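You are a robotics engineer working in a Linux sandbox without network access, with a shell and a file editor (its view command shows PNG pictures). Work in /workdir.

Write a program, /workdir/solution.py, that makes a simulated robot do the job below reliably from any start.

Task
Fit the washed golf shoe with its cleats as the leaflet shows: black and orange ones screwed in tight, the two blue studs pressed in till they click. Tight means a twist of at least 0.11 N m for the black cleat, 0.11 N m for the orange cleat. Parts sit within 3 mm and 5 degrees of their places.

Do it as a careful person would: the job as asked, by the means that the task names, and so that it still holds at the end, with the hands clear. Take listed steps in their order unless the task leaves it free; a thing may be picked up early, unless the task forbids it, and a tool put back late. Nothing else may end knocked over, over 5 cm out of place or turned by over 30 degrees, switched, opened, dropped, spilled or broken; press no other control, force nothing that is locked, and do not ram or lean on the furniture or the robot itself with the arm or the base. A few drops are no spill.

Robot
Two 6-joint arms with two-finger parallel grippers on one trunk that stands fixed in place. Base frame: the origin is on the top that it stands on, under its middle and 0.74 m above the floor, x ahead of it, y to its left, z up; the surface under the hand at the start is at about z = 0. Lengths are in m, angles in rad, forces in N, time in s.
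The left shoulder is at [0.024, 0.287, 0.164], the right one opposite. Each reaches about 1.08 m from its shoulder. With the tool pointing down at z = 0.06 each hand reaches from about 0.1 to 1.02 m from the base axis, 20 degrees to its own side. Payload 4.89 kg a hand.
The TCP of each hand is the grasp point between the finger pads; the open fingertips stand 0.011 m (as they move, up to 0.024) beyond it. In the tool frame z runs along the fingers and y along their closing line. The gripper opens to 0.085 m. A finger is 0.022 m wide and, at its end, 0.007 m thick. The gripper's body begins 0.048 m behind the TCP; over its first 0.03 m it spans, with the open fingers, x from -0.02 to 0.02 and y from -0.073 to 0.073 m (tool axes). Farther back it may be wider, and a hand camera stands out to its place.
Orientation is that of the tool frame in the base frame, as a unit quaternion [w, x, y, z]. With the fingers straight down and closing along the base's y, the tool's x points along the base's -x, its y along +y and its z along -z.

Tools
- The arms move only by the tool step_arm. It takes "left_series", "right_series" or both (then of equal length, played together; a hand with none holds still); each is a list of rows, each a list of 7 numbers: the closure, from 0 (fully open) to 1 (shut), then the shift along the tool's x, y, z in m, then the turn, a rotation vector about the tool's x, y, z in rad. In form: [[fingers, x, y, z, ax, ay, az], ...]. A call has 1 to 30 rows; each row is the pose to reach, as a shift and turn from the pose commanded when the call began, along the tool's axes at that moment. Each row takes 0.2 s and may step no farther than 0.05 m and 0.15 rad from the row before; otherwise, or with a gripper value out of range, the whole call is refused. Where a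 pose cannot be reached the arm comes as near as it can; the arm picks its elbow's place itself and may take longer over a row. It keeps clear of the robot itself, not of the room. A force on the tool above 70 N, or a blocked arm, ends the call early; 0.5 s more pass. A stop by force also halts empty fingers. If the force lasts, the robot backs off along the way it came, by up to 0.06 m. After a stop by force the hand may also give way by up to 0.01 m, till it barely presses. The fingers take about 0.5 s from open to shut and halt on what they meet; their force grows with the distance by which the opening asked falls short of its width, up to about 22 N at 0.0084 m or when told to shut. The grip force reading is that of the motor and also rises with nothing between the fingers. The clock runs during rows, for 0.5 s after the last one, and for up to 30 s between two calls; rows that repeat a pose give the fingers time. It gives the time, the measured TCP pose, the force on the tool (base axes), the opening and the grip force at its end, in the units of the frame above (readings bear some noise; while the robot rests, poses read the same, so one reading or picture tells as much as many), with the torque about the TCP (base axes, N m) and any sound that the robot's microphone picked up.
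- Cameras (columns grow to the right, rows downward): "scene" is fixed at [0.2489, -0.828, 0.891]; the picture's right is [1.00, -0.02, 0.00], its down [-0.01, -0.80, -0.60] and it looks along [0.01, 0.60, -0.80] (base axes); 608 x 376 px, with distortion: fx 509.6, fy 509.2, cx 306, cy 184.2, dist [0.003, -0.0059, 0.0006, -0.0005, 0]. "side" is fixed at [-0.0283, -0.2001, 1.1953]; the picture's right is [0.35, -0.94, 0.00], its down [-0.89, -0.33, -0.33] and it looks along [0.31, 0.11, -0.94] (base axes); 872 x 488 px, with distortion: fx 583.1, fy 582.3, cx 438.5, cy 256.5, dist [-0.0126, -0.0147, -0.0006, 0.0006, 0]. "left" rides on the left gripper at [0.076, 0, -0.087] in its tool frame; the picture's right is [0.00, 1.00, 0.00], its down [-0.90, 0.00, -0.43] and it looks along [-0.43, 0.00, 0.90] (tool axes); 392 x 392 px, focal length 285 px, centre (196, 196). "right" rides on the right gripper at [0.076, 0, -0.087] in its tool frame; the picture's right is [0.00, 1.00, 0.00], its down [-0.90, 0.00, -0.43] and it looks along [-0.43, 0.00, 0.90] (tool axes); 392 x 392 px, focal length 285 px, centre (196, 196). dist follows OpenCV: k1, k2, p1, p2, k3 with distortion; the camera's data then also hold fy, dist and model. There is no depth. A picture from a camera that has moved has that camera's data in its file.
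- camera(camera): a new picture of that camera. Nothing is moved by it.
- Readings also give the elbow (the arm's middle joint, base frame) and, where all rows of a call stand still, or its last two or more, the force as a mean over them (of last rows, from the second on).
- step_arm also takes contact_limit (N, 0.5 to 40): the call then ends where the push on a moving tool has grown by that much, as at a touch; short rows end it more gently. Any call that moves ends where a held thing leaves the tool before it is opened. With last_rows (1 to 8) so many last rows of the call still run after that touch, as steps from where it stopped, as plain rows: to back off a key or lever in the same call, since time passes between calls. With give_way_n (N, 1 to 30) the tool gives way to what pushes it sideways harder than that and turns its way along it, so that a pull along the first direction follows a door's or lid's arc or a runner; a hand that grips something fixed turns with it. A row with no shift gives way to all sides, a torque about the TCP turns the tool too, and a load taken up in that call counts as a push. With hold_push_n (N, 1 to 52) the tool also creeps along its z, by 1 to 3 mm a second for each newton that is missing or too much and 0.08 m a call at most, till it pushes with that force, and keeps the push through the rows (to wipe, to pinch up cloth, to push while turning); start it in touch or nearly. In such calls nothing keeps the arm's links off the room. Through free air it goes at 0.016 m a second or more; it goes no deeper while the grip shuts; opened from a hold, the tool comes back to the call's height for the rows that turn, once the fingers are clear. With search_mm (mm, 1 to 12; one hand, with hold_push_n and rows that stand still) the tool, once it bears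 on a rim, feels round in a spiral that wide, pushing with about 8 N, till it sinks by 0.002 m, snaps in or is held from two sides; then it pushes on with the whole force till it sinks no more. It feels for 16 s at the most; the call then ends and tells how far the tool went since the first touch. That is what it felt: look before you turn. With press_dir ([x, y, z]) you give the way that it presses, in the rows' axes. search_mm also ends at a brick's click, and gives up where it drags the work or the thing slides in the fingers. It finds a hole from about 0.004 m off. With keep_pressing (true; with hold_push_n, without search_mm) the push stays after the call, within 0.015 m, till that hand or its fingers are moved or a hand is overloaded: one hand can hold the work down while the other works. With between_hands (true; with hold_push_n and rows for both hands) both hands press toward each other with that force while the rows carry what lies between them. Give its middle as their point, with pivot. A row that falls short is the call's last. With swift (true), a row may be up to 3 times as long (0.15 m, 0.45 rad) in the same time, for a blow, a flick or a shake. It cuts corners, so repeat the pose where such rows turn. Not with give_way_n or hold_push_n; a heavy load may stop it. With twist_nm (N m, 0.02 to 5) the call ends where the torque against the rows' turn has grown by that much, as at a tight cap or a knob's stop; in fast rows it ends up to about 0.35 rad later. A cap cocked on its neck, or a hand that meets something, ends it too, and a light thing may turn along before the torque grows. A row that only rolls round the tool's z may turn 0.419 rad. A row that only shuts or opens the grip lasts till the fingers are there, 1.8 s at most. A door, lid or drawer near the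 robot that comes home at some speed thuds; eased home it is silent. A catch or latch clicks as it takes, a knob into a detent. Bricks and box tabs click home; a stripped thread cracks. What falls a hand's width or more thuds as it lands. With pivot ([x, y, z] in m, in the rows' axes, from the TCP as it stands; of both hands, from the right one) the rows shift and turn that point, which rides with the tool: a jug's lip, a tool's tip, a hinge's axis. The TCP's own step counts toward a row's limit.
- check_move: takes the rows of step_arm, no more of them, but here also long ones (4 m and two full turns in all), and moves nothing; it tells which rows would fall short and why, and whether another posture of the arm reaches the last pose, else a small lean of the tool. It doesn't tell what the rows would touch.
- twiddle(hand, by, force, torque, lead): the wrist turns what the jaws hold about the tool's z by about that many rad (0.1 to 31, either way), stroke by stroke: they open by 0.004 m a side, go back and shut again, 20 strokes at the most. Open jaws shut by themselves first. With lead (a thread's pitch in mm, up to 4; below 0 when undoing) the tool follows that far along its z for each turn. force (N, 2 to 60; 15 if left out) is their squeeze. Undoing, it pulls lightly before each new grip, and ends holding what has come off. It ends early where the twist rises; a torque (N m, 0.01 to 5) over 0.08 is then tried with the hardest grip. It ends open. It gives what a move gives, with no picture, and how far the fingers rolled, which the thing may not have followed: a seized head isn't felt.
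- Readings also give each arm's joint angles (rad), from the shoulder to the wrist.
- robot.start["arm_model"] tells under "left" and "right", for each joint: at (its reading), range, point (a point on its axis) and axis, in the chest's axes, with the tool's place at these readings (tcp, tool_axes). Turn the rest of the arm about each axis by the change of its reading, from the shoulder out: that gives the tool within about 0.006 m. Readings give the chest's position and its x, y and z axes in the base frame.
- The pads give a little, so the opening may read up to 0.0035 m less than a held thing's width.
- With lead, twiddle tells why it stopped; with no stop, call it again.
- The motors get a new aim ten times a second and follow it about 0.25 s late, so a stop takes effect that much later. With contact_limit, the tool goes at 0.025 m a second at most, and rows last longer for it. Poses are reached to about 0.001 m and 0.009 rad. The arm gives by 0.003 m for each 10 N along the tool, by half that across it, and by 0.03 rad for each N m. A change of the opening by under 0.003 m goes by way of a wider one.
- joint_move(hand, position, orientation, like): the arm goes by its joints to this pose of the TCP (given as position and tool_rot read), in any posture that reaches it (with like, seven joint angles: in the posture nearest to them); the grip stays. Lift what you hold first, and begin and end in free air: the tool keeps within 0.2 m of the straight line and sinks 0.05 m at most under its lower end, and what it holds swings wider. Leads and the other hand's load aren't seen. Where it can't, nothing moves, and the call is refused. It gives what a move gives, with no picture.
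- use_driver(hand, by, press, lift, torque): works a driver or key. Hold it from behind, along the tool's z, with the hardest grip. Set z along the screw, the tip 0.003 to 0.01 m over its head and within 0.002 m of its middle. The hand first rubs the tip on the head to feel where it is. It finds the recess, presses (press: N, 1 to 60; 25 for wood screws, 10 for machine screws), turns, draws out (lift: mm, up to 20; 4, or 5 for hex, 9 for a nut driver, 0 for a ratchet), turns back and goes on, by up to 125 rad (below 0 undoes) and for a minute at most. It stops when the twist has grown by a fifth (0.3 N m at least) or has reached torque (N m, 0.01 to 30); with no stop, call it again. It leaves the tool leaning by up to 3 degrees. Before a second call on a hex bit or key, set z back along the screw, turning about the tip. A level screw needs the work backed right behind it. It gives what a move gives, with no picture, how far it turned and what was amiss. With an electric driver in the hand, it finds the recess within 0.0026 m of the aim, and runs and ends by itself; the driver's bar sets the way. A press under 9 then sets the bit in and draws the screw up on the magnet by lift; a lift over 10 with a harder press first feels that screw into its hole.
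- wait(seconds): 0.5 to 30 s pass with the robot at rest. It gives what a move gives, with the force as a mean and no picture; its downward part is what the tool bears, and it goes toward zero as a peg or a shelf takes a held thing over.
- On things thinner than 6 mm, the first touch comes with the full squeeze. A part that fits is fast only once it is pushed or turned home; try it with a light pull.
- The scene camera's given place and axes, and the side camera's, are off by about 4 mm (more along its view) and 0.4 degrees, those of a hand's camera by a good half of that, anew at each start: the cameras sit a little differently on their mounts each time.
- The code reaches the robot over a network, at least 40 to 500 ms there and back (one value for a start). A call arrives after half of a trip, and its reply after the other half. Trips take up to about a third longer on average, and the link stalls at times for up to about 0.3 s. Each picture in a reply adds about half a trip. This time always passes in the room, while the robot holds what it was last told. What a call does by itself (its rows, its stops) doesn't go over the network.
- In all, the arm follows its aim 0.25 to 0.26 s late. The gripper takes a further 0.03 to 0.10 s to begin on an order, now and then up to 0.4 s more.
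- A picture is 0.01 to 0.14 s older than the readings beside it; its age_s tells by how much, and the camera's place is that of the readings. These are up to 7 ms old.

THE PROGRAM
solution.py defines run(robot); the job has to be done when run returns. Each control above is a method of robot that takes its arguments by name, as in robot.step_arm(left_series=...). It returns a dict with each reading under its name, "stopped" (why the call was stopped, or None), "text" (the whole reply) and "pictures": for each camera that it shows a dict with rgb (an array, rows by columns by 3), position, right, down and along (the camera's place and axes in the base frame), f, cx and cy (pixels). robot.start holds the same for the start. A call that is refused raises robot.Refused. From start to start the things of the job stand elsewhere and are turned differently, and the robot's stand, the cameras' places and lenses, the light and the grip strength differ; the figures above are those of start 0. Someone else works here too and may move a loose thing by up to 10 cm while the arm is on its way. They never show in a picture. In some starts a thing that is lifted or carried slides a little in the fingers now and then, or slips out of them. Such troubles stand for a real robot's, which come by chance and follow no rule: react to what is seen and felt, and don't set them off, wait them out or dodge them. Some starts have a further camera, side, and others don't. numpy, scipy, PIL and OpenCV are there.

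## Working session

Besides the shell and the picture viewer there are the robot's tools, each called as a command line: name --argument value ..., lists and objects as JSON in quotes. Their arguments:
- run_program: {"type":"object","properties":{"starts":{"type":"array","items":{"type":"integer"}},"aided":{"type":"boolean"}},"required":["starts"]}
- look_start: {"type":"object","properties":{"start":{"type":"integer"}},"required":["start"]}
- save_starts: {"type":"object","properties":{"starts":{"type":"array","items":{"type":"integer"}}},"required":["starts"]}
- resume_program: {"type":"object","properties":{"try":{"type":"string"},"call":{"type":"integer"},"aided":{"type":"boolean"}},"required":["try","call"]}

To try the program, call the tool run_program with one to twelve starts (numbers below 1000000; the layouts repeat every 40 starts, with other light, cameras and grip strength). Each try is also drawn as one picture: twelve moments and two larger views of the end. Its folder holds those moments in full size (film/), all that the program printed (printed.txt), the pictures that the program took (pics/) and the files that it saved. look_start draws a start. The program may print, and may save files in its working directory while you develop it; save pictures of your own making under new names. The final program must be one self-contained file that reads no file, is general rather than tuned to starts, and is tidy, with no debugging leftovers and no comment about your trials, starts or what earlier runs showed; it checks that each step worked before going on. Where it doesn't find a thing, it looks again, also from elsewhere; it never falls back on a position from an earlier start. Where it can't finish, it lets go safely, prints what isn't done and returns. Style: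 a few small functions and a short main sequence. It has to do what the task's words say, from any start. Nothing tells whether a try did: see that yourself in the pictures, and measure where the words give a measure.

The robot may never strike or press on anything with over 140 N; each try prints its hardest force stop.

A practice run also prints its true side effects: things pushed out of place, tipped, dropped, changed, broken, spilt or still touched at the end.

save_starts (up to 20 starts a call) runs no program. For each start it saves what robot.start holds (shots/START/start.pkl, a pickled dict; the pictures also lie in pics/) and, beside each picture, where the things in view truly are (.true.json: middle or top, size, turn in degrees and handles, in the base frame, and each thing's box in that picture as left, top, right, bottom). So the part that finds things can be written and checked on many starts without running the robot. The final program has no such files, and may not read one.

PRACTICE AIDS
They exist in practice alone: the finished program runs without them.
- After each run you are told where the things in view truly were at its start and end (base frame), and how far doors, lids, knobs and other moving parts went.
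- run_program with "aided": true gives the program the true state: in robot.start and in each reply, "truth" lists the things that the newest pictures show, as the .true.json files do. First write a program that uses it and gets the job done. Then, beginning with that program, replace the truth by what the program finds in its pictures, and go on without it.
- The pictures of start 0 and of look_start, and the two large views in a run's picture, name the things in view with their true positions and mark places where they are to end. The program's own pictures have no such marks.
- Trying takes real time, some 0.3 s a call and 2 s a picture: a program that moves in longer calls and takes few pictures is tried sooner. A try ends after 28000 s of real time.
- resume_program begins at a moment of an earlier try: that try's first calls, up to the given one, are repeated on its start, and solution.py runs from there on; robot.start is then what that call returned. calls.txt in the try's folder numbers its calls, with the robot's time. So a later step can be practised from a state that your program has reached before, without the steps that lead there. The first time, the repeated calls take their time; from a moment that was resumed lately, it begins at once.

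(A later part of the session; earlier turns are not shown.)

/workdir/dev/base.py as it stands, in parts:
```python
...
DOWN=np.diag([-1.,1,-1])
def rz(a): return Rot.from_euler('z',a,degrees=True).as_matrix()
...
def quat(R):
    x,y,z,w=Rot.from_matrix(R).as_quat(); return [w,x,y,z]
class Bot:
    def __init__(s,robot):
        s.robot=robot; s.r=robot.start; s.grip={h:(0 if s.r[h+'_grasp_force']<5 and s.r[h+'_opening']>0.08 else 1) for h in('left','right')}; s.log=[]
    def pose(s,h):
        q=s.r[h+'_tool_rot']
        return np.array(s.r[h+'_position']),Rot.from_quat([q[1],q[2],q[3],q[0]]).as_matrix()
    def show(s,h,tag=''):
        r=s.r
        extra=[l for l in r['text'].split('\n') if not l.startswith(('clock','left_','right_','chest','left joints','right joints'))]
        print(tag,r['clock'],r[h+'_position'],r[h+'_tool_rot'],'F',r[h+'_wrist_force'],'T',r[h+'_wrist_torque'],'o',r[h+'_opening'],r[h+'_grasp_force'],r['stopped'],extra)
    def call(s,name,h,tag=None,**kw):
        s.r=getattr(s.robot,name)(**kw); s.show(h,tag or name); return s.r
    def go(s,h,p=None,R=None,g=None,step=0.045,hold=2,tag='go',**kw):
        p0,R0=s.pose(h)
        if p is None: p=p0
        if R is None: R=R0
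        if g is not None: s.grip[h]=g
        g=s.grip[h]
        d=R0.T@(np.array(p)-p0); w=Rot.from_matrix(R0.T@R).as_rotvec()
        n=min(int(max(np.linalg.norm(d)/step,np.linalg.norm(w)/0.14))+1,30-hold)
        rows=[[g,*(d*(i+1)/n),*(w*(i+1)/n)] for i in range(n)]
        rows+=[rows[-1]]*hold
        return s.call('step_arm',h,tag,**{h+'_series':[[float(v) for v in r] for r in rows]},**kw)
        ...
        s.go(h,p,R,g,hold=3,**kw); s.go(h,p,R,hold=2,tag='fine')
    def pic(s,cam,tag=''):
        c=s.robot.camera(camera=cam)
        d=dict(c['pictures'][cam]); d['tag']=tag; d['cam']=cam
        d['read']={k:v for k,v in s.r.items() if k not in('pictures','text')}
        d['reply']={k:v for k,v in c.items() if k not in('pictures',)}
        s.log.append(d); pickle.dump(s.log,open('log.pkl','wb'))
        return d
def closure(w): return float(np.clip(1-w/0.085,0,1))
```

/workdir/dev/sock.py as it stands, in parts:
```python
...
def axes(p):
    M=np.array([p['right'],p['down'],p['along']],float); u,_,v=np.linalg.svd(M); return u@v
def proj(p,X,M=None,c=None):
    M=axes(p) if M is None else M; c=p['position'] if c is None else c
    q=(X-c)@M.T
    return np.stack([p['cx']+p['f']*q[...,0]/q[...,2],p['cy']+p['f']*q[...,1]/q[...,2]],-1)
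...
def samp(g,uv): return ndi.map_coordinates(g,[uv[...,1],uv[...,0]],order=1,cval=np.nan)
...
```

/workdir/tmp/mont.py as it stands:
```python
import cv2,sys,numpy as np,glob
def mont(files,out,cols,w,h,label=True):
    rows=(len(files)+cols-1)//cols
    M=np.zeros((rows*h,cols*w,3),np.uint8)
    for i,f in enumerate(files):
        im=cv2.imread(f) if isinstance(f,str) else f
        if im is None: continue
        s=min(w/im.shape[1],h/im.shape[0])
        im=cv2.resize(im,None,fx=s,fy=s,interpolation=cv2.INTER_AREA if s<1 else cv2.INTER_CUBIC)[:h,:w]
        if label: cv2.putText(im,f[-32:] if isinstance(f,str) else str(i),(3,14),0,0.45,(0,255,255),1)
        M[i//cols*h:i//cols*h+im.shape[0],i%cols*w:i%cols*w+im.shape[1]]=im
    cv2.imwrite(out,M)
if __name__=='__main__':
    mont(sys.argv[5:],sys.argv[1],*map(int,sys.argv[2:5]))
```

run_program --starts '[0]'

```text
start 0: the program ran to its end; ended at 62 s after 35 calls; force stops 0; side effects: none; picture: runs/006_start0/film.png
truly, at the start (base frame, m): black cleat middle [0.404, 0.033, 0.01], turned -85.0 degrees; black cleat middle [0.415, 0.302, 0.01], turned -26.0 degrees; black cleat middle [0.205, -0.201, 0.01], turned 10.0 degrees; black cleat middle [0.373, -0.406, 0.01], turned 133.0 degrees; orange cleat middle [0.111, 0.217, 0.01], turned -65.0 degrees; orange cleat middle [0.211, -0.475, 0.01], turned 89.0 degrees; blue push-in stud middle [0.195, -0.066, 0.009], turned 167.0 degrees; blue push-in stud middle [0.389, -0.06, 0.009], turned 161.0 degrees; leaflet middle [0.583, -0.313, 0.133], turned -79.0 degrees; golf shoe middle [0.308, -0.081, 0.105], turned -90.0 degrees; cleat rack middle [0.288, 0.185, 0.007], turned -90.0 degrees
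truly, at the end (base frame, m): black cleat middle [0.404, 0.033, 0.01], turned -85.0 degrees; black cleat middle [0.415, 0.302, 0.01], turned -26.0 degrees; black cleat middle [0.205, -0.201, 0.01], turned 10.0 degrees; black cleat middle [0.373, -0.406, 0.01], turned 133.0 degrees; orange cleat middle [0.111, 0.217, 0.01], turned -65.0 degrees; orange cleat middle [0.211, -0.475, 0.01], turned 89.0 degrees; blue push-in stud middle [0.195, -0.066, 0.009], turned 167.0 degrees; blue push-in stud middle [0.389, -0.06, 0.009], turned 161.0 degrees; golf shoe middle [0.308, -0.081, 0.105], turned -90.0 degrees; stud rack middle [0.288, -0.345, 0.007], turned -90.0 degrees; leaflet middle [0.583, -0.313, 0.133], turned -79.0 degrees; cleat rack middle [0.288, 0.185, 0.007], turned -90.0 degrees; shoelace carton middle [0.618, 0.49, 0.03], turned -97.0 degrees
go 2.5 [0.3506, 0.4017, 0.3505] [0.0, 0.0, 1.0, 0.0] F [0.9, -0.3, -0.2] T [-0.01, 0.02, 0.01] o 0.0854 0.0 None []
go 5.4 [0.3178, -0.163, 0.2233] [0.0, 0.0, 1.0, 0.0] F [-0.3, -0.6, -0.5] T [0.01, -0.07, 0.03] o 0.0853 0.1 None []
go 8.2 [0.3224, -0.1907, 0.2129] [0.001, -0.001, 0.966, 0.257] F [0.0, 0.4, -0.5] T [-0.01, -0.04, -0.02] o 0.0853 0.1 None []
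go 11.8 [0.3204, -0.1254, 0.2134] [0.001, 0.001, 0.967, -0.255] F [0.0, 0.1, 0.3] T [0.02, 0.0, 0.01] o 0.0853 0.0 None []
go 14.9 [0.2848, -0.161, 0.2196] [0.257, 0.0, 0.966, -0.002] F [0.4, -0.6, -0.2] T [0.03, 0.0, 0.03] o 0.0853 0.0 None []
go 18.2 [0.3453, -0.1603, 0.2103] [-0.218, -0.001, 0.976, 0.001] F [-0.3, -0.1, -0.3] T [0.02, 0.0, 0.04] o 0.0853 0.1 None []
go 21.0 [0.3492, -0.0187, 0.2126] [-0.218, -0.001, 0.976, 0.001] F [-0.3, 0.6, 0.1] T [-0.01, 0.0, -0.02] o 0.0853 0.1 None []
go 24.4 [0.29, -0.0204, 0.218] [0.219, 0.0, 0.976, -0.004] F [-0.3, 0.2, 0.4] T [-0.02, 0.01, -0.04] o 0.0853 0.0 None []
go 27.4 [0.3182, 0.0114, 0.2135] [0.001, -0.001, 0.966, -0.257] F [-0.7, 0.6, 0.1] T [0.0, -0.02, 0.0] o 0.0853 0.1 None []
go 31.0 [0.3196, -0.0507, 0.2138] [0.002, 0.002, 0.966, 0.259] F [0.6, 0.7, -0.5] T [0.01, 0.01, -0.01] o 0.0853 0.1 None []
go 35.5 [0.3051, -0.0052, 0.2223] [0.001, 0.708, -0.706, -0.001] F [0.3, 1.3, 0.5] T [0.02, 0.01, 0.02] o 0.0853 0.1 None []
go 38.4 [0.3033, -0.189, 0.2228] [-0.183, 0.683, -0.683, -0.184] F [-0.4, 0.1, -0.7] T [0.0, 0.0, -0.02] o 0.0853 0.0 None []
go 42.5 [0.2933, -0.1688, 0.2204] [0.001, 0.996, -0.086, 0.002] F [0.1, -0.5, 0.0] T [0.01, 0.0, 0.02] o 0.0853 0.0 None []
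go 45.3 [0.2929, -0.0145, 0.222] [0.0, 0.996, -0.087, -0.002] F [0.5, -0.6, -0.3] T [0.0, -0.01, 0.02] o 0.0853 0.1 None []
go 49.6 [0.3023, -0.1577, 0.2216] [0.001, -0.643, 0.766, -0.001] F [0.2, -0.6, 0.6] T [-0.01, -0.05, 0.03] o 0.0853 0.0 None []
go 53.7 [0.323, -0.1005, 0.2226] [0.0, 0.003, 1.0, -0.001] F [-0.6, 0.4, -0.7] T [0.01, 0.0, 0.02] o 0.0853 0.1 None []
go 58.0 [0.3028, -0.1844, 0.222] [-0.002, 0.705, 0.709, 0.001] F [-0.4, 0.7, -0.4] T [0.0, 0.0, 0.06] o 0.0853 0.1 None []
go 61.0 [0.3071, -0.1453, 0.2182] [0.212, 0.676, 0.673, -0.212] F [-0.5, 0.7, -0.6] T [-0.02, -0.01, 0.01] o 0.0853 0.0 None []
```

```bash
cd /workdir; cat > dev/sock2.py <<'E'
import sys; sys.path.insert(0,'dev'); sys.path.insert(0,'tmp')
from sock import *
from mont import mont
L=pickle.load(open('runs/006_start0/log.pkl','rb'))
for l in L: l['cx']-=.5; l['cy']-=.5
S=np.array([[302.3,-193.5,148.8],[276.7,-151.6,155.5],[332.7,-151.6,155.3],[279.4,-101.5,156.2],[335.4,-101.5,156],[283.2,-11.5,156.3],[332.2,-11.5,156.2],[307.7,32.3,156.3]])/1000
x=np.r_[np.zeros(6),S.ravel(),np.zeros(16),0.013]
a=np.linspace(0,2*np.pi,48,endpoint=False); U0=np.stack([np.cos(a),np.sin(a),0*a],1)
def cam(p,x):
    M=axes(p); return Rot.from_rotvec(x[:3]).as_matrix()@M,p['position']+x[3:6]@M
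for it,w in enumerate([0.004,0.002,0.001]):
    obs=[]
    for i,p in enumerate(L):
        g=p['rgb'].astype(float).mean(2); M,c=cam(p,x)
        for k in range(8):
            X=x[6+3*k:9+3*k]; U=U0@Rot.from_rotvec([*x[30+2*k:32+2*k],0]).as_matrix().T
            rs=np.arange(-w-0.001,w+0.001,0.00005)+0.013
            pr=samp(g,proj(p,X+U[:,None]*rs[None,:,None],M,c))
            if np.isnan(pr).any() or np.median(pr[:,0])<120: continue
            d=-ndi.gaussian_filter1d(pr,5,axis=1,order=1)
            ok=(d.max(1)>1)&(pr[:,0]>0.8*np.median(pr[:,0]))
            if ok.sum()<36: continue
            obs.append((i,k,proj(p,X+U*rs[d.argmax(1)][:,None],M,c)[ok]))
    def res(x):
        out=[]; C=[cam(p,x) for p in L]; N=Rot.from_rotvec(np.c_[x[30:46].reshape(8,2),np.zeros(8)]).apply([0,0,1.])
        for i,k,uv in obs:
            p=L[i];M,c=C[i]; X=x[6+3*k:9+3*k]; n=N[k]
            d=np.stack([(uv[...,0]-p['cx'])/p['f'],(uv[...,1]-p['cy'])/p['f'],np.ones(uv.shape[:-1])],-1)@M
            P=c+d*(((X-c)@n)/(d@n))[:,None]
            out.append(np.linalg.norm(P-X,axis=1)-x[46])
        return np.concatenate(out)*1000
    f=opt.least_squares(res,x,loss='cauchy',f_scale=0.2,x_scale=1e-3,max_nfev=15); x=f.x
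    print(len(obs),np.median(np.abs(f.fun)))
print(np.degrees(x[:3]),x[3:6]*1000,x[46]); print(np.c_[x[6:30].reshape(8,3)*1000,np.degrees(x[30:46].reshape(8,2))])
mont([L[i]['rgb'][...,::-1].copy() for i in(1,3,4,7,10,16)],'tmp/m.png',3,500,500)
E
python3 dev/sock2.py
```

```text
89 0.15999737995405458
91 0.1535581669994141
92 0.15187085496624375
[0.0182 0.0419 0.176 ] [ 0.7104  0.2028 -3.2872] 0.013456995995191807
[[ 302.3229 -193.4838  149.7744    0.3674   -0.3879]
 [ 276.673  -151.4851  156.4736    0.1662   -0.1142]
 [ 332.6746 -151.4904  156.3446    0.5073   -0.4979]
 [ 279.3075 -101.4645  157.1547    0.1017   -0.0522]
 [ 335.3372 -101.4788  157.0374    0.272    -0.0855]
 [ 283.1436  -11.4562  157.2807    0.6785    0.109 ]
 [ 332.1713  -11.4742  157.0896    0.5236   -0.4402]
 [ 307.6975   32.5526  157.0164    0.7699    0.0418]]
```

View /workdir/tmp/m.png

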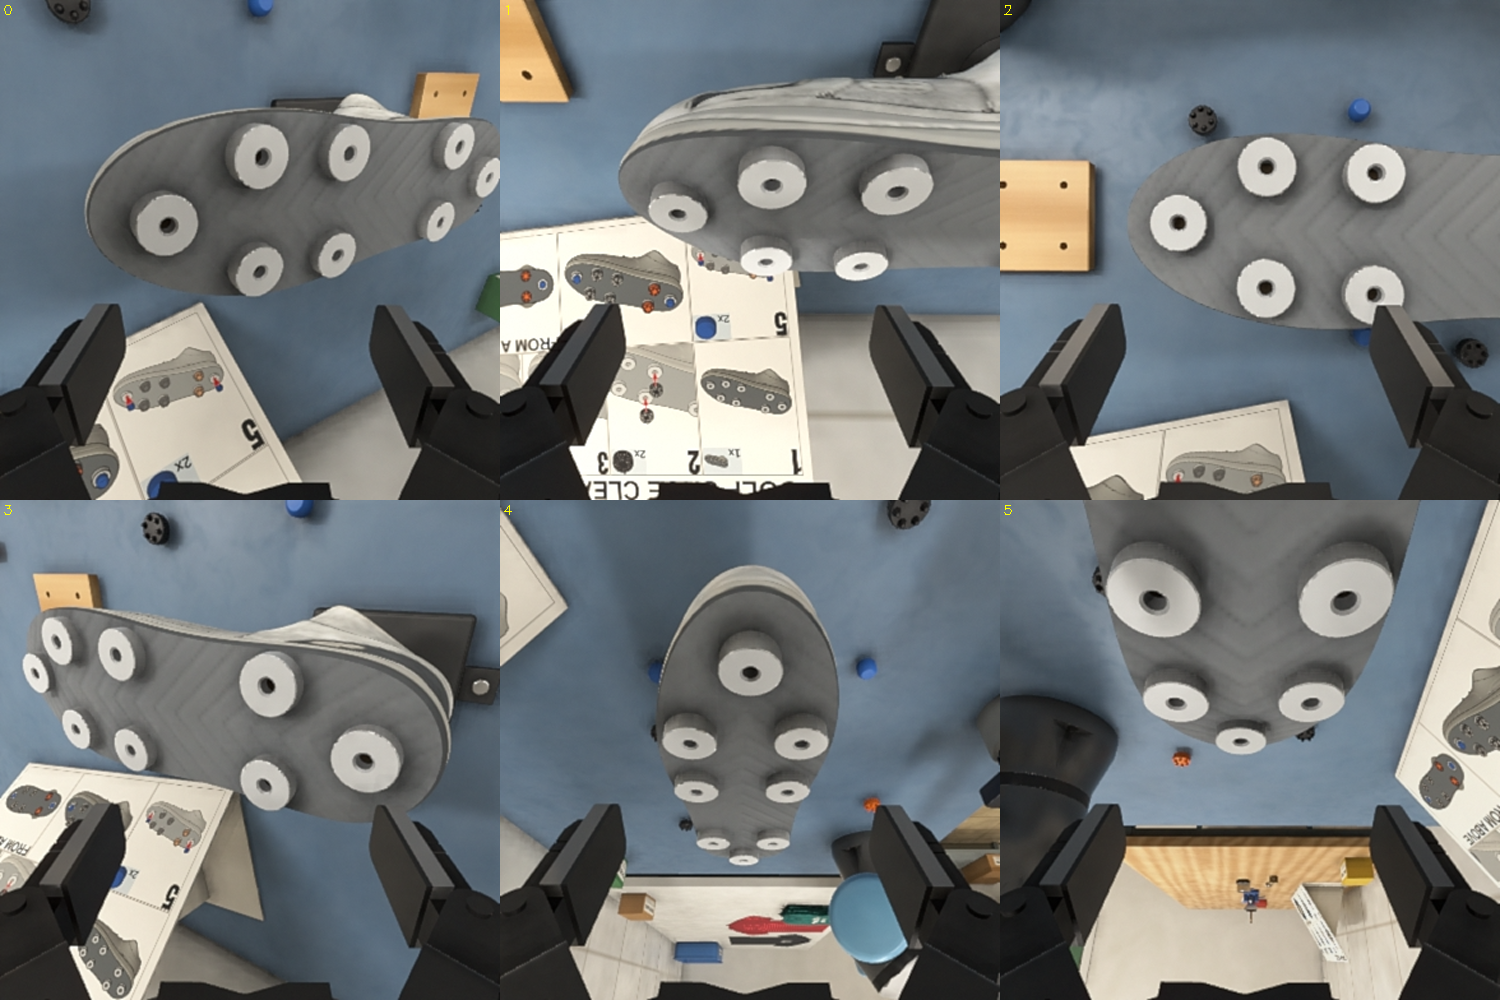

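```bash
cd /workdir; python3 - <<'E'
s=open('dev/base.py').read()
a=s.index("    def go(s,h"); b=s.index("    def pic(")
s=s[:a]+'''    def sync(s,h): s.cmd[h]=s.pose(h)
    def go(s,h,p=None,R=None,g=None,step=0.035,hold=0,tag='go',ease=True,**kw):
        p0,R0=s.cmd[h]
        p=p0 if p is None else np.array(p,float)
        if R is None: R=R0
        if g is not None: s.grip[h]=g
        g=s.grip[h]
        d=R0.T@(p-p0); w=Rot.from_matrix(R0.T@R).as_rotvec()
        n=min(int(max(np.linalg.norm(d)/step,np.linalg.norm(w)/0.11))+1,30-hold)
        t=np.arange(1,n+1)/n
        if ease and n>1 and n<24:
            t=np.r_[t[:-1],1-np.array([0.5,0.25,0.1,0])/n]
        rows=[[g,*(d*u),*(w*u)] for u in t]
        rows+=[rows[-1]]*hold
        r=s.call('step_arm',h,tag,**{h+'_series':[[float(v) for v in r] for r in rows]},**kw)
        s.cmd[h]=(p,R)
        if r['stopped'] or 'hold_push_n' in kw: s.sync(h)
        return r
    def fine(s,h,p,R,g=None,**kw):
        s.go(h,p,R,g,**kw)
        for i in range(3):
            e=np.array(p)-s.pose(h)[0]
            if np.linalg.norm(e)<0.0006: break
            s.go(h,s.cmd[h][0]+e*0.8,tag='fine')
    def jm(s,h,p,R,**kw):
        s.call('joint_move',h,hand=h,position=[float(v) for v in p],orientation=[float(v) for v in quat(R)],**kw); s.cmd[h]=(np.array(p,float),R)
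    def tw(s,h,**kw):
        s.call('twiddle',h,hand=h,**kw); s.sync(h); s.grip[h]=closure(s.r[h+'_opening'])
'''+s[b:]
s=s.replace("s.log=[]\n","s.log=[]; s.cmd={h:s.pose(h) for h in('left','right')}\n")
s=s.replace("(0 if s.r[h+'_grasp_force']<5 and s.r[h+'_opening']>0.08 else 1)","(closure(s.r[h+'_opening']) if s.r[h+'_grasp_force']<5 else 1)")
s+='''
SOCK=np.array([[302.3,-193.5,150.5],[276.7,-151.5,157.1],[332.7,-151.5,157.1],[279.3,-101.5,157.8],[335.3,-101.5,157.8],[283.2,-11.5,157.8],[332.2,-11.5,157.8],[307.7,32.5,157.8]])/1000
'''
open('dev/base.py','w').write(s)
E
cat > dev/e4.py <<'E'
def pick(b,h,xy,z,yaw=0):
    R=rz(yaw)@DOWN
    b.go(h,[*xy,0.25],R,g=0.45)
    b.go(h,[*xy,0.06],R)
    b.fine(h,[*xy,z],R,step=0.01)
    b.go(h,g=1,hold=2)
    b.go(h,[*xy,0.25],R)
def side(b,h):
    b.go(h,[0.33,-0.05,0.40],rz(90)@DOWN)
    R=np.array([[0,0,1.],[-1,0,0],[0,-1,0]]).T
    b.jm('left',[0.33,0.08,0.376-0.076],R)
    b.go('left',[0.33,-0.05+0.075-0.087,0.374-0.076],R)
    b.pic('left','side')
    b.go('left',[0.33,0.08,0.376-0.076],R)
    b.jm('left',[0.4,0.4,0.4],DOWN)
def run(robot):
    b=Bot(robot); h='right'
    b.go('left',[0.35,0.4,0.35],DOWN)
    pick(b,h,[0.195,-0.066],0.033)
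    side(b,h)
    b.go(h,SOCK[0]+[0,0,0.06],DOWN)
    b.fine(h,SOCK[0]+[0,0,0.037],DOWN,step=0.01); b.pic(h,'over')
    b.go(h,SOCK[0]+[0,0,0.02],step=0.002,contact_limit=4,ease=False); b.pic(h,'touch')
    b.call('wait',h,seconds=0.5)
    for f in (5,10,15,20,25,30):
        b.go(h,hold=6,hold_push_n=f,tag='push%d'%f)
    b.pic(h,'pushed')
    b.go(h,g=0.55,hold=1)
    b.go(h,SOCK[0]+[0,0,0.1]); b.pic(h,'done')
    pick(b,h,[0.205,-0.201],0.0335)
    side(b,h)
    b.go(h,SOCK[3]+[0,0,0.06],DOWN)
    b.fine(h,SOCK[3]+[0,0,0.037],DOWN,step=0.01); b.pic(h,'over')
    b.go(h,SOCK[3]+[0,0,0.02],step=0.002,contact_limit=4,ease=False); b.pic(h,'touch')
    b.call('wait',h,seconds=0.5)
    b.go(h,hold=6,hold_push_n=5,tag='push')
    b.tw(h,by=3.0,lead=1.0)
    b.pic(h,'tw')
    b.tw(h,by=25.0,lead=1.0,torque=0.15)
    b.pic(h,'tw')
E
cat dev/base.py dev/e4.py > solution.py
```

```text
(no output)
```

run_program --starts '[0]'

```text
start 0: the program ran to its end; ended at 190 s after 58 calls; force stops 0; side effects: none; picture: runs/007_start0/film.png
truly, at the start (base frame, m): black cleat middle [0.404, 0.033, 0.01], turned -85.0 degrees; black cleat middle [0.415, 0.302, 0.01], turned -26.0 degrees; black cleat middle [0.205, -0.201, 0.01], turned 10.0 degrees; black cleat middle [0.373, -0.406, 0.01], turned 133.0 degrees; orange cleat middle [0.111, 0.217, 0.01], turned -65.0 degrees; orange cleat middle [0.211, -0.475, 0.01], turned 89.0 degrees; blue push-in stud middle [0.195, -0.066, 0.009], turned 167.0 degrees; blue push-in stud middle [0.389, -0.06, 0.009], turned 161.0 degrees; leaflet middle [0.583, -0.313, 0.133], turned -79.0 degrees; golf shoe middle [0.308, -0.081, 0.105], turned -90.0 degrees; cleat rack middle [0.288, 0.185, 0.007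], turned -90.0 degrees
truly, at the end (base frame, m): black cleat middle [0.404, 0.033, 0.01], turned -85.0 degrees; black cleat middle [0.415, 0.302, 0.01], turned -26.0 degrees; black cleat middle [0.28, -0.102, 0.162], turned 16.0 degrees; black cleat middle [0.373, -0.406, 0.01], turned 133.0 degrees; orange cleat middle [0.111, 0.217, 0.01], turned -65.0 degrees; orange cleat middle [0.211, -0.475, 0.01], turned 89.0 degrees; blue push-in stud middle [0.193, -0.008, 0.009], turned -177.0 degrees; blue push-in stud middle [0.389, -0.06, 0.009], turned 161.0 degrees; golf shoe middle [0.308, -0.081, 0.105], turned -90.0 degrees; stud rack middle [0.288, -0.345, 0.007], turned -90.0 degrees; cleat rack middle [0.288, 0.185, 0.007], turned -90.0 degrees; leaflet middle [0.583, -0.313, 0.133], turned -79.0 degrees; shoelace carton middle [0.618, 0.49, 0.03], turned -97.0 degrees
[0.001, 0.0, 1.0, 0.0] F [-0.1, 0.4, 0.0] T [0.02, -0.02, 0.03] o 0.0235 21.7 None []
go 82.9 [0.3314, -0.0499, 0.3883] [-0.002, -0.706, 0.708, 0.001] F [0.5, -0.5, 0.4] T [-0.04, 0.03, -0.02] o 0.0235 21.6 None []
joint_move 85.5 [0.3298, 0.0798, 0.3003] [-0.499, -0.499, 0.503, -0.499] F [-0.3, 0.4, 0.2] T [0.03, 0.01, -0.05] o 0.0854 0.0 None []
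go 88.0 [0.3301, -0.0624, 0.2992] [-0.499, -0.499, 0.501, -0.501] F [0.0, 0.2, 0.0] T [0.01, -0.02, 0.04] o 0.0854 0.0 None []
go 91.0 [0.3295, 0.0801, 0.2996] [-0.499, -0.499, 0.501, -0.501] F [-0.4, -0.5, -0.9] T [0.0, 0.01, -0.04] o 0.0854 0.0 None []
joint_move 93.6 [0.4003, 0.3999, 0.3999] [-0.001, 0.0, 1.0, -0.003] F [0.0, 0.3, 0.1] T [0.05, 0.01, -0.01] o 0.0854 0.1 None []
go 98.2 [0.2797, -0.1017, 0.2062] [-0.001, -0.001, 1.0, -0.003] F [-0.1, -0.4, -0.3] T [0.01, 0.01, 0.02] o 0.0235 21.4 None []
go 100.2 [0.2795, -0.1019, 0.1891] [0.003, 0.0, 1.0, -0.001] F [-0.3, -4.2, 15.8] T [-0.09, -0.02, 0.03] o 0.0235 21.6 None []
fine 101.3 [0.2795, -0.1019, 0.1891] [0.004, 0.0, 1.0, -0.001] F [5.8, -3.5, 0.6] T [-0.05, -0.11, -0.01] o 0.0235 21.8 None []
fine 102.4 [0.2785, -0.1011, 0.1929] [0.001, 0.0, 1.0, 0.0] F [-1.5, -0.4, 0.9] T [-0.02, -0.03, 0.01] o 0.0235 22.0 None []
fine 103.7 [0.2799, -0.1008, 0.1946] [0.0, 0.0, 1.0, 0.0] F [0.1, 0.1, -0.8] T [0.01, -0.02, 0.02] o 0.0235 22.6 None []
go 106.0 [0.2795, -0.1021, 0.1894] [0.001, 0.0, 1.0, 0.0] F [-0.6, 0.2, 0.8] T [-0.01, -0.02, 0.01] o 0.0235 21.5 stopped in row 4 (right hand): the force on the tool changed by as much as was asked; the commanded pose now lies on the row's line, as far along as the tool got ["stopped in row 4 (right hand): the force on the tool changed by as much as was asked; the commanded pose now lies on the row's line, as far along as the tool got"]
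wait 107.8 [0.2795, -0.1021, 0.1894] [0.001, 0.0, 1.0, 0.0] F [-0.3, 0.7, 0.3] T [0.0, -0.01, 0.02] o 0.0235 21.3 None []
push 110.1 [0.2794, -0.1021, 0.1894] [0.002, 0.0, 1.0, 0.001] F [2.2, -1.2, 5.0] T [0.0, -0.05, 0.02] o 0.0235 22.0 None []
twiddle 125.4 [0.2796, -0.1019, 0.1888] [0.001, 0.438, 0.899, 0.0] F [-0.1, 0.1, -0.4] T [0.01, 0.01, -0.02] o 0.0353 0.1 None ['fingers rolled: 3.002', 'strokes: 3']
twiddle 188.9 [0.2796, -0.1024, 0.1861] [-0.001, -0.016, 1.0, 0.009] F [0.9, 0.1, -0.1] T [-0.02, -0.01, -0.02] o 0.0353 0.0 the twist at the wrist rose to the torque asked for ['fingers rolled: 15.446', 'strokes: 7', 'stopped: the twist at the wrist rose to the torque asked for']
```

```bash
cd /workdir; head -32 runs/007_start0/printed.txt | cut -c1-170; python3 - <<'E'
import cv2,sys,glob,pickle
sys.path.insert(0,'tmp')
from mont import mont
L=pickle.load(open('runs/007_start0/log.pkl','rb'))
print([l['tag'] for l in L])
ims=[l['rgb'][...,::-1].copy() for l in L]
mont([ims[5],ims[6],ims[7],ims[8],ims[9],ims[1]],'tmp/m.png',3,588,588)
E
```

```text
go 3.1 [0.3501, 0.4007, 0.3497] [0.0, 0.0, 1.0, 0.0] F [0.9, -0.3, -0.2] T [-0.01, -0.01, -0.01] o 0.0854 0.1 None []
go 7.1 [0.1953, -0.0652, 0.2506] [0.0, 0.0, 1.0, 0.0] F [0.6, -0.5, 0.3] T [-0.01, 0.01, 0.01] o 0.0471 0.0 None []
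go 9.8 [0.1944, -0.0657, 0.0599] [0.0, 0.0, 1.0, 0.0] F [-0.5, 0.4, -0.7] T [0.0, -0.04, 0.03] o 0.0471 0.2 None []
go 11.8 [0.1955, -0.0661, 0.0335] [0.0, 0.0, 1.0, 0.0] F [0.4, -0.4, 0.2] T [0.0, 0.02, -0.02] o 0.0471 0.1 None []
fine 12.8 [0.1944, -0.065, 0.0322] [0.0, 0.0, 1.0, 0.0] F [-0.3, 0.3, -0.6] T [0.03, -0.02, 0.01] o 0.0471 0.0 None []
fine 13.9 [0.1946, -0.066, 0.0334] [0.0, 0.0, 1.0, 0.0] F [0.3, 0.3, -0.4] T [-0.01, 0.02, 0.0] o 0.0471 0.1 None []
go 15.8 [0.1946, -0.0659, 0.0334] [0.0, 0.0, 1.0, 0.0] F [0.2, 0.8, 0.2] T [-0.02, 0.02, -0.02] o 0.0 17.8 None []
go 18.6 [0.1937, -0.0661, 0.2494] [0.0, 0.0, 1.0, 0.0] F [0.8, -0.3, 0.3] T [0.0, 0.0, -0.04] o 0.0 17.6 None []
go 23.1 [0.3298, -0.0497, 0.3996] [0.001, -0.706, 0.708, -0.001] F [-0.3, 0.4, 1.4] T [0.0, -0.01, 0.0] o 0.0 17.6 None []
joint_move 25.7 [0.3296, 0.0796, 0.3003] [0.5, 0.501, -0.501, 0.498] F [0.5, -0.9, -0.2] T [-0.03, 0.02, 0.0] o 0.0854 0.0 None []
go 28.2 [0.3299, -0.0614, 0.2981] [0.5, 0.501, -0.5, 0.499] F [-0.3, -0.2, 0.1] T [-0.01, 0.0, -0.02] o 0.0854 0.1 None []
go 31.1 [0.3307, 0.0792, 0.3009] [0.5, 0.501, -0.501, 0.499] F [-0.9, 1.4, 1.1] T [-0.01, 0.01, 0.02] o 0.0854 0.0 None []
joint_move 33.8 [0.4001, 0.4005, 0.3999] [0.002, -0.001, 1.0, -0.001] F [0.3, -0.3, -0.1] T [0.01, -0.05, 0.02] o 0.0854 0.1 None []
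go 38.2 [0.301, -0.1948, 0.21] [0.0, 0.0, 1.0, 0.002] F [-0.3, 0.9, 0.7] T [-0.01, 0.02, -0.04] o 0.0 18.3 None []
go 40.3 [0.3026, -0.1935, 0.1879] [0.0, 0.0, 1.0, 0.002] F [0.1, 0.3, -0.1] T [0.02, -0.01, 0.0] o 0.0 18.0 None []
go 43.4 [0.3022, -0.1926, 0.1747] [0.0, 0.0, 1.0, 0.001] F [-0.2, -0.2, 0.8] T [0.01, 0.05, 0.02] o 0.0 17.8 stopped in row 9 (right hand): the force on the tool changed 
wait 45.3 [0.3022, -0.1926, 0.1747] [0.0, 0.0, 1.0, 0.002] F [0.0, 0.2, 0.0] T [-0.01, 0.02, 0.03] o 0.0 18.0 None []
push5 47.5 [0.3023, -0.1931, 0.1747] [0.0, 0.0, 1.0, 0.001] F [-1.3, -0.2, 3.3] T [0.02, 0.02, 0.01] o 0.0 17.4 None []
push10 49.8 [0.3023, -0.193, 0.1747] [0.0, 0.0, 1.0, 0.001] F [-2.3, -1.4, 7.9] T [-0.03, 0.07, -0.03] o 0.0 12.1 None []
push15 52.1 [0.3024, -0.193, 0.1747] [0.0, 0.0, 1.0, 0.001] F [-4.0, -1.0, 13.6] T [-0.02, 0.1, 0.02] o 0.0 12.1 None []
push20 54.5 [0.3024, -0.193, 0.1747] [0.0, 0.0, 1.0, 0.001] F [-4.3, -2.2, 19.9] T [-0.04, 0.14, 0.01] o 0.0 11.9 None []
push25 56.7 [0.3024, -0.193, 0.1747] [0.0, 0.0, 1.0, 0.001] F [-6.6, -2.3, 24.2] T [-0.06, 0.14, -0.02] o 0.0 12.5 None []
push30 58.9 [0.3024, -0.193, 0.1747] [0.0, 0.0, 1.0, 0.001] F [-8.2, -3.4, 29.8] T [-0.07, 0.24, -0.01] o 0.0 11.8 None []
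go 61.4 [0.3023, -0.1931, 0.1747] [0.0, 0.0, 1.0, 0.001] F [-0.7, 0.6, 0.2] T [-0.01, 0.02, 0.02] o 0.0379 0.0 None []
go 63.5 [0.3018, -0.194, 0.2399] [0.0, 0.0, 1.0, 0.001] F [0.9, -0.9, -0.6] T [0.01, 0.01, 0.0] o 0.0379 0.1 None []
go 66.2 [0.2056, -0.2015, 0.2397] [0.0, 0.0, 1.0, 0.001] F [-0.4, 0.7, -0.4] T [0.01, 0.0, -0.02] o 0.0468 0.0 None []
go 68.9 [0.206, -0.2008, 0.0496] [0.001, 0.0, 1.0, -0.001] F [-0.5, -0.2, -1.1] T [-0.04, 0.0, 0.01] o 0.0468 0.0 None []
go 70.9 [0.2059, -0.2015, 0.0232] [0.001, 0.0, 1.0, -0.001] F [-0.2, -0.2, 0.8] T [0.02, 0.03, -0.01] o 0.0468 0.0 None []
fine 72.0 [0.2045, -0.2014, 0.0308] [0.001, 0.0, 1.0, 0.0] F [0.7, -0.3, -0.2] T [0.02, 0.01, 0.02] o 0.0468 0.1 None []
fine 73.0 [0.2044, -0.2007, 0.0319] [0.001, 0.0, 1.0, -0.001] F [0.1, -0.4, -0.4] T [-0.03, 0.03, -0.04] o 0.0468 0.0 None []
fine 74.1 [0.2056, -0.201, 0.034] [0.001, 0.0, 1.0, 0.0] F [-0.5, -1.1, 0.1] T [0.01, 0.03, 0.0] o 0.0468 0.1 None []
go 75.8 [0.2056, -0.2014, 0.034] [0.001, 0.0, 1.0, 0.0] F [-0.1, 0.0, -0.3] T [-0.02, 0.0, 0.0] o 0.0235 21.5 None []
['side', 'over', 'touch', 'pushed', 'done', 'side', 'over', 'touch', 'tw', 'tw']
```

View /workdir/tmp/m.png

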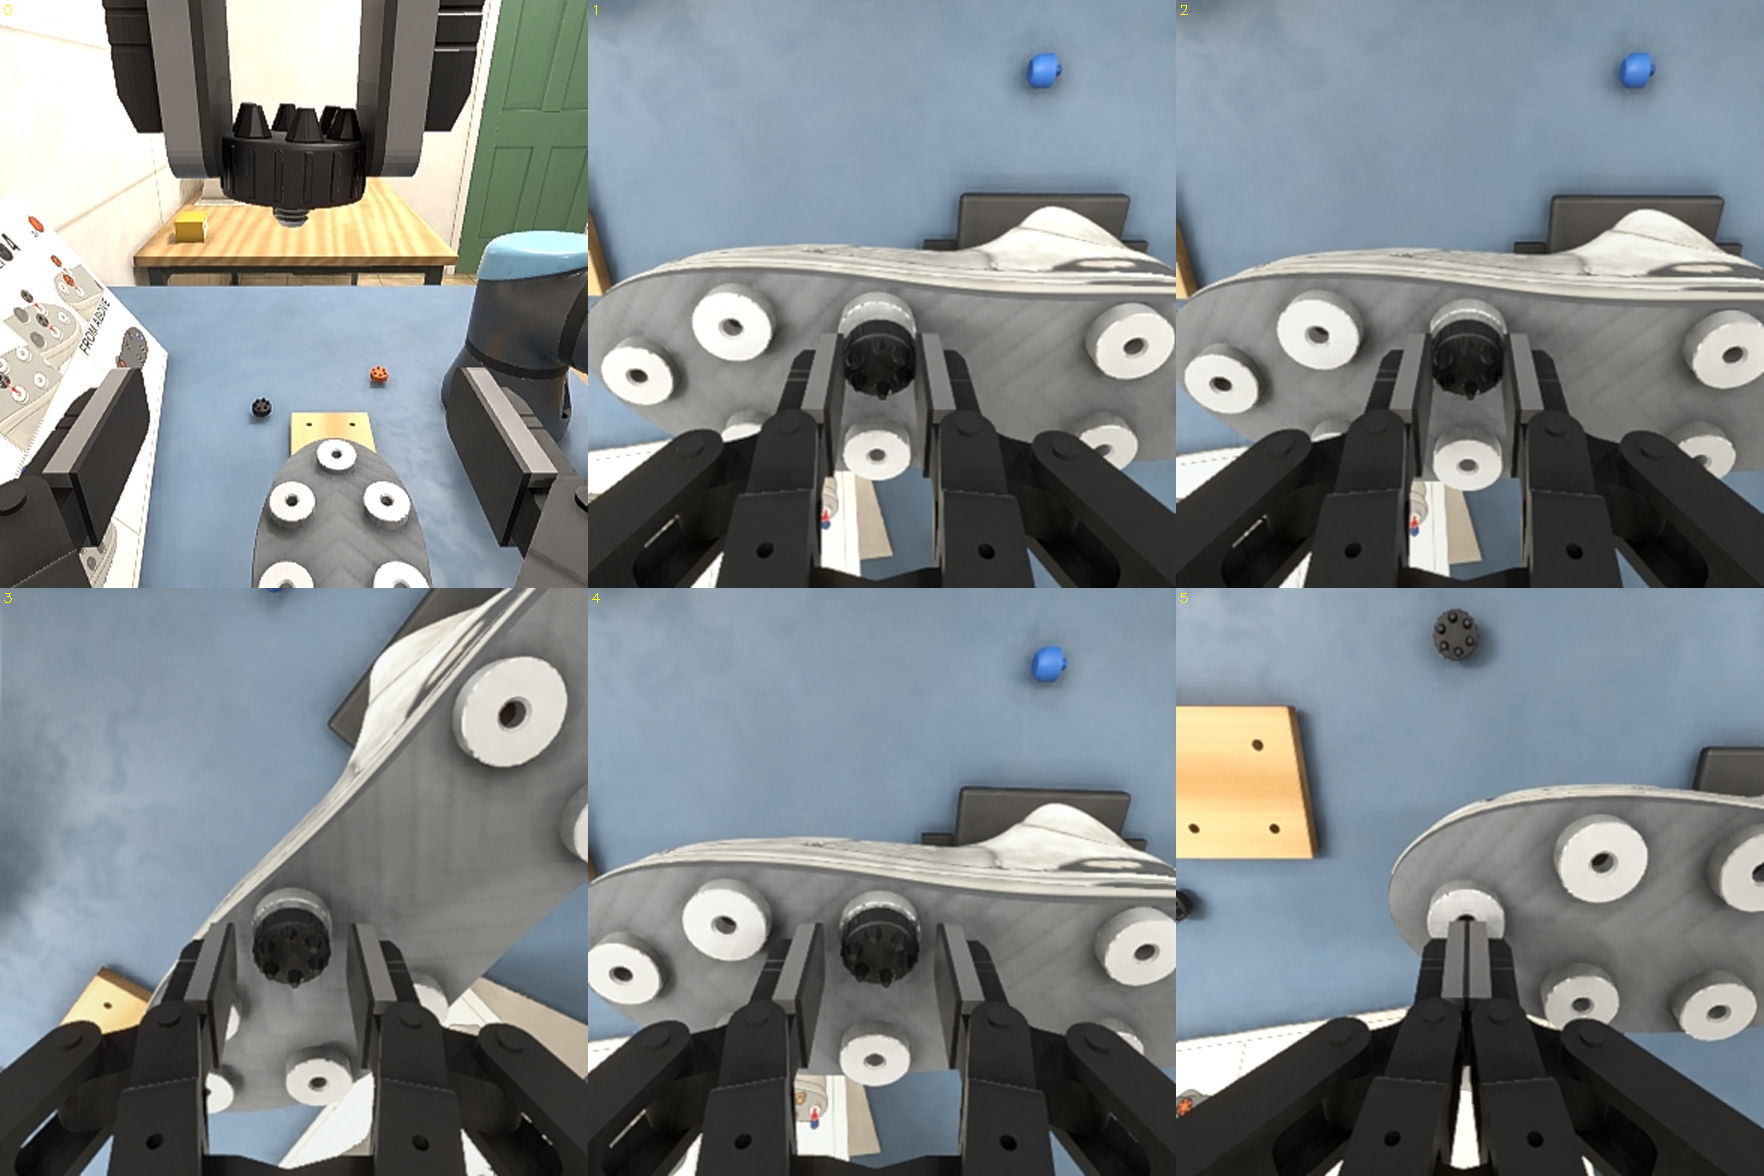

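```bash
cd /workdir; python3 - <<'E'
s=open('dev/base.py').read()
s=s.replace("        p0,R0=s.cmd[h]\n","        p0,R0=s.pose(h)\n")
s=s.replace("s.go(h,s.cmd[h][0]+e*0.8,tag='fine')","s.go(h,s.pose(h)[0]+e*0.8,tag='fine')")
s=s.replace("r['stopped'],extra)","extra)")
s=s.replace("        d['reply']={k:v for k,v in c.items() if k not in('pictures',)}\n","        d['truth']=c.get('truth')\n")
open('dev/base.py','w').write(s)
E
cat > dev/e5.py <<'E'
def near(b,h,name,xy):
    T=b.pic(h,'near')['truth']
    t=min([t for t in T if name in t['name']],key=lambda t:np.hypot(*(np.array(t['centre'][:2])-xy)))
    print(t); return t['centre'][:2]
def pick(b,h,name,xy,z,yaw=0):
    R=rz(yaw)@DOWN
    b.go(h,[*xy,0.25],R,g=0.45)
    b.go(h,[*xy,0.12],R)
    xy=near(b,h,name,xy)
    b.go(h,[*xy,0.06],R)
    xy=near(b,h,name,xy)
    b.fine(h,[*xy,z],R,step=0.01)
    b.go(h,g=1,hold=1)
    b.go(h,[*xy,0.25],R)
def side(b,h):
    b.go(h,[0.33,-0.05,0.40],rz(90)@DOWN)
    R=np.array([[0,0,1.],[-1,0,0],[0,-1,0]]).T
    b.jm('left',[0.33,0.08,0.376-0.076],R)
    b.go('left',[0.33,-0.05+0.075-0.087,0.368-0.076],R)
    b.pic('left','side'); print('right at',b.pose('right'))
    b.go('left',[0.33,0.08,0.376-0.076],R)
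    b.jm('left',[0.4,0.4,0.4],DOWN)
def run(robot):
    global SOCK
    b=Bot(robot); h='right'
    b.go('left',[0.35,0.4,0.35],DOWN)
    pick(b,h,'black',[0.150,-0.181],0.0335)
    side(b,h)
    b.go(h,SOCK[3]+[0,0,0.06],DOWN)
    b.fine(h,SOCK[3]+[0,0,0.037],DOWN,step=0.01)
    b.go(h,SOCK[3]+[0,0,0.02],step=0.002,contact_limit=4,ease=False)
    b.tw(h,by=30.0,lead=1.0,torque=0.15)
    b.go(h,g=1,hold=2)
    for i in range(14):
        b.call('step_arm',h,right_series=[[1,0,0,0,0,0,0.03]]*4)
        if i%4==0: b.call('wait',h,seconds=2)
    b.go(h,g=0.55,hold=1)
    b.go(h,SOCK[3]+[0,0,0.1]); b.pic(h,'done')
    pick(b,h,'blue',[0.191,-0.019],0.033)
    side(b,h)
    b.go(h,SOCK[0]+[0,0,0.06],DOWN)
    b.fine(h,SOCK[0]+[0,0,0.037],DOWN,step=0.01); b.pic(h,'over')
    b.go(h,SOCK[0]+[0,0,0.02],step=0.002,contact_limit=4,ease=False); b.pic(h,'touch')
    for f in (5,10,15,20,25,30):
        b.go(h,hold=6,hold_push_n=f,tag='push%d'%f)
    b.pic(h,'pushed')
    b.go(h,g=0.55,hold=1)
    b.go(h,SOCK[0]+[0,0,0.1]); b.pic(h,'done')
E
cat dev/base.py dev/e5.py > solution.py
```

```text
(no output)
```

run_program --starts '[9]' --aided true

```text
start 9: the program ran to its end; ended at 213 s after 80 calls; force stops 0; side effects: none; picture: runs/008_start9/film.png
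truly, at the start (base frame, m): black cleat middle [0.405, 0.04, 0.01], turned -60.0 degrees; black cleat middle [0.251, 0.064, 0.009], turned -82.0 degrees; black cleat middle [0.401, -0.11, 0.01], turned 46.0 degrees; black cleat middle [0.15, -0.181, 0.01], turned -84.0 degrees; orange cleat middle [0.384, 0.176, 0.01], turned 130.0 degrees; orange cleat middle [0.377, -0.431, 0.01], turned -53.0 degrees; blue push-in stud middle [0.191, -0.019, 0.009], turned -64.0 degrees; blue push-in stud middle [0.28, -0.473, 0.009], turned 18.0 degrees; leaflet middle [0.551, -0.323, 0.133], turned -86.0 degrees; golf shoe middle [0.308, -0.081, 0.105], turned -90.0 degrees
truly, at the end (base frame, m): black cleat middle [0.405, 0.04, 0.01], turned -60.0 degrees; black cleat middle [0.251, 0.064, 0.009], turned -82.0 degrees; black cleat middle [0.401, -0.11, 0.01], turned 46.0 degrees; black cleat middle [0.28, -0.102, 0.162], turned -84.0 degrees; orange cleat middle [0.384, 0.176, 0.01], turned 130.0 degrees; orange cleat middle [0.377, -0.431, 0.01], turned -53.0 degrees; blue push-in stud middle [0.303, -0.194, 0.155], turned -64.0 degrees; blue push-in stud middle [0.28, -0.473, 0.009], turned 18.0 degrees; golf shoe middle [0.308, -0.081, 0.105], turned -90.0 degrees; stud rack middle [0.288, -0.345, 0.007], turned -90.0 degrees; leaflet middle [0.551, -0.323, 0.133], turned -86.0 degrees; shoelace carton middle [0.618, 0.49, 0.03], turned -97.0 degrees; cleat rack middle [0.288, 0.185, 0.007], turned -90.0 degrees
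 -0.2, 0.1] T [-0.02, -0.02, 0.06] o 0.0176 35.0 []
go 175.1 [0.3297, -0.0489, 0.3987] [0.002, -0.705, 0.709, -0.002] F [0.1, -1.4, -0.5] T [0.02, -0.01, 0.02] o 0.0176 34.4 []
joint_move 177.6 [0.3294, 0.0798, 0.3005] [-0.5, -0.5, 0.5, -0.499] F [-0.2, 0.2, 0.7] T [0.02, 0.03, 0.01] o 0.0853 0.1 []
go 179.9 [0.3306, -0.0625, 0.2909] [-0.5, -0.5, 0.501, -0.499] F [0.4, -0.3, 0.5] T [0.02, 0.0, 0.0] o 0.0853 0.1 []
right at (array([ 0.3296, -0.0489,  0.3987]), array([[-0.0057, -1.    ,  0.0042],
       [-1.    ,  0.0057, -0.0014],
       [ 0.0014, -0.0042, -1.    ]]))
go 182.5 [0.3288, 0.081, 0.3005] [0.499, 0.502, -0.498, 0.501] F [0.8, 0.6, -0.4] T [-0.01, 0.01, -0.01] o 0.0853 0.0 []
joint_move 185.0 [0.4002, 0.3998, 0.4001] [0.001, 0.0, 1.0, -0.002] F [0.3, -0.4, 0.9] T [-0.01, -0.01, -0.05] o 0.0853 0.1 []
go 189.3 [0.3029, -0.1934, 0.2113] [-0.002, -0.002, 1.0, 0.002] F [-0.5, -1.2, 0.0] T [-0.02, 0.0, -0.02] o 0.0176 34.2 []
go 191.2 [0.3023, -0.1945, 0.1866] [0.003, -0.002, 1.0, 0.001] F [0.2, -0.3, 0.5] T [0.0, 0.03, 0.01] o 0.0176 35.3 []
fine 192.1 [0.3025, -0.1933, 0.188] [0.003, -0.002, 1.0, 0.001] F [0.2, 0.3, -0.3] T [0.04, -0.03, 0.03] o 0.0176 35.0 []
go 194.7 [0.3026, -0.1939, 0.1788] [0.002, -0.002, 1.0, 0.001] F [-0.2, -0.7, -1.1] T [-0.01, 0.01, -0.03] o 0.0176 34.7 ['heard: snap', "stopped in row 7 (right hand): the force on the tool changed by as much as was asked; the commanded pose now lies on the row's line, as far along as the tool got"]
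push5 197.1 [0.3027, -0.1937, 0.1787] [0.001, 0.001, 1.0, -0.002] F [-0.5, -4.2, 3.7] T [-0.04, 0.02, 0.02] o 0.0176 35.2 []
push10 199.2 [0.3027, -0.1937, 0.1787] [0.001, 0.001, 1.0, -0.003] F [-2.2, -4.6, 9.0] T [-0.1, 0.08, -0.02] o 0.0176 35.0 []
push15 201.4 [0.3027, -0.1937, 0.1785] [0.001, 0.001, 1.0, -0.003] F [-3.8, -5.6, 17.0] T [-0.14, 0.16, 0.02] o 0.0176 34.6 []
push20 203.5 [0.3027, -0.1937, 0.1783] [0.001, 0.001, 1.0, -0.003] F [-4.9, -6.2, 19.7] T [-0.13, 0.15, -0.02] o 0.0176 34.9 []
push25 205.7 [0.3028, -0.1938, 0.178] [0.002, 0.001, 1.0, -0.003] F [-5.9, -6.0, 24.4] T [-0.16, 0.17, 0.0] o 0.0176 34.6 []
push30 207.8 [0.3029, -0.1939, 0.1771] [0.004, 0.001, 1.0, -0.003] F [-5.1, -7.9, 29.6] T [-0.14, 0.09, 0.01] o 0.0176 34.8 []
go 210.2 [0.303, -0.1937, 0.1782] [0.004, 0.001, 1.0, -0.003] F [0.3, -0.4, -0.2] T [-0.02, 0.03, 0.02] o 0.0385 0.1 ['heard: pop']
go 212.1 [0.3017, -0.1938, 0.238] [0.001, 0.001, 1.0, -0.002] F [-0.3, 0.4, -0.7] T [-0.01, -0.01, -0.01] o 0.0385 0.2 []
```

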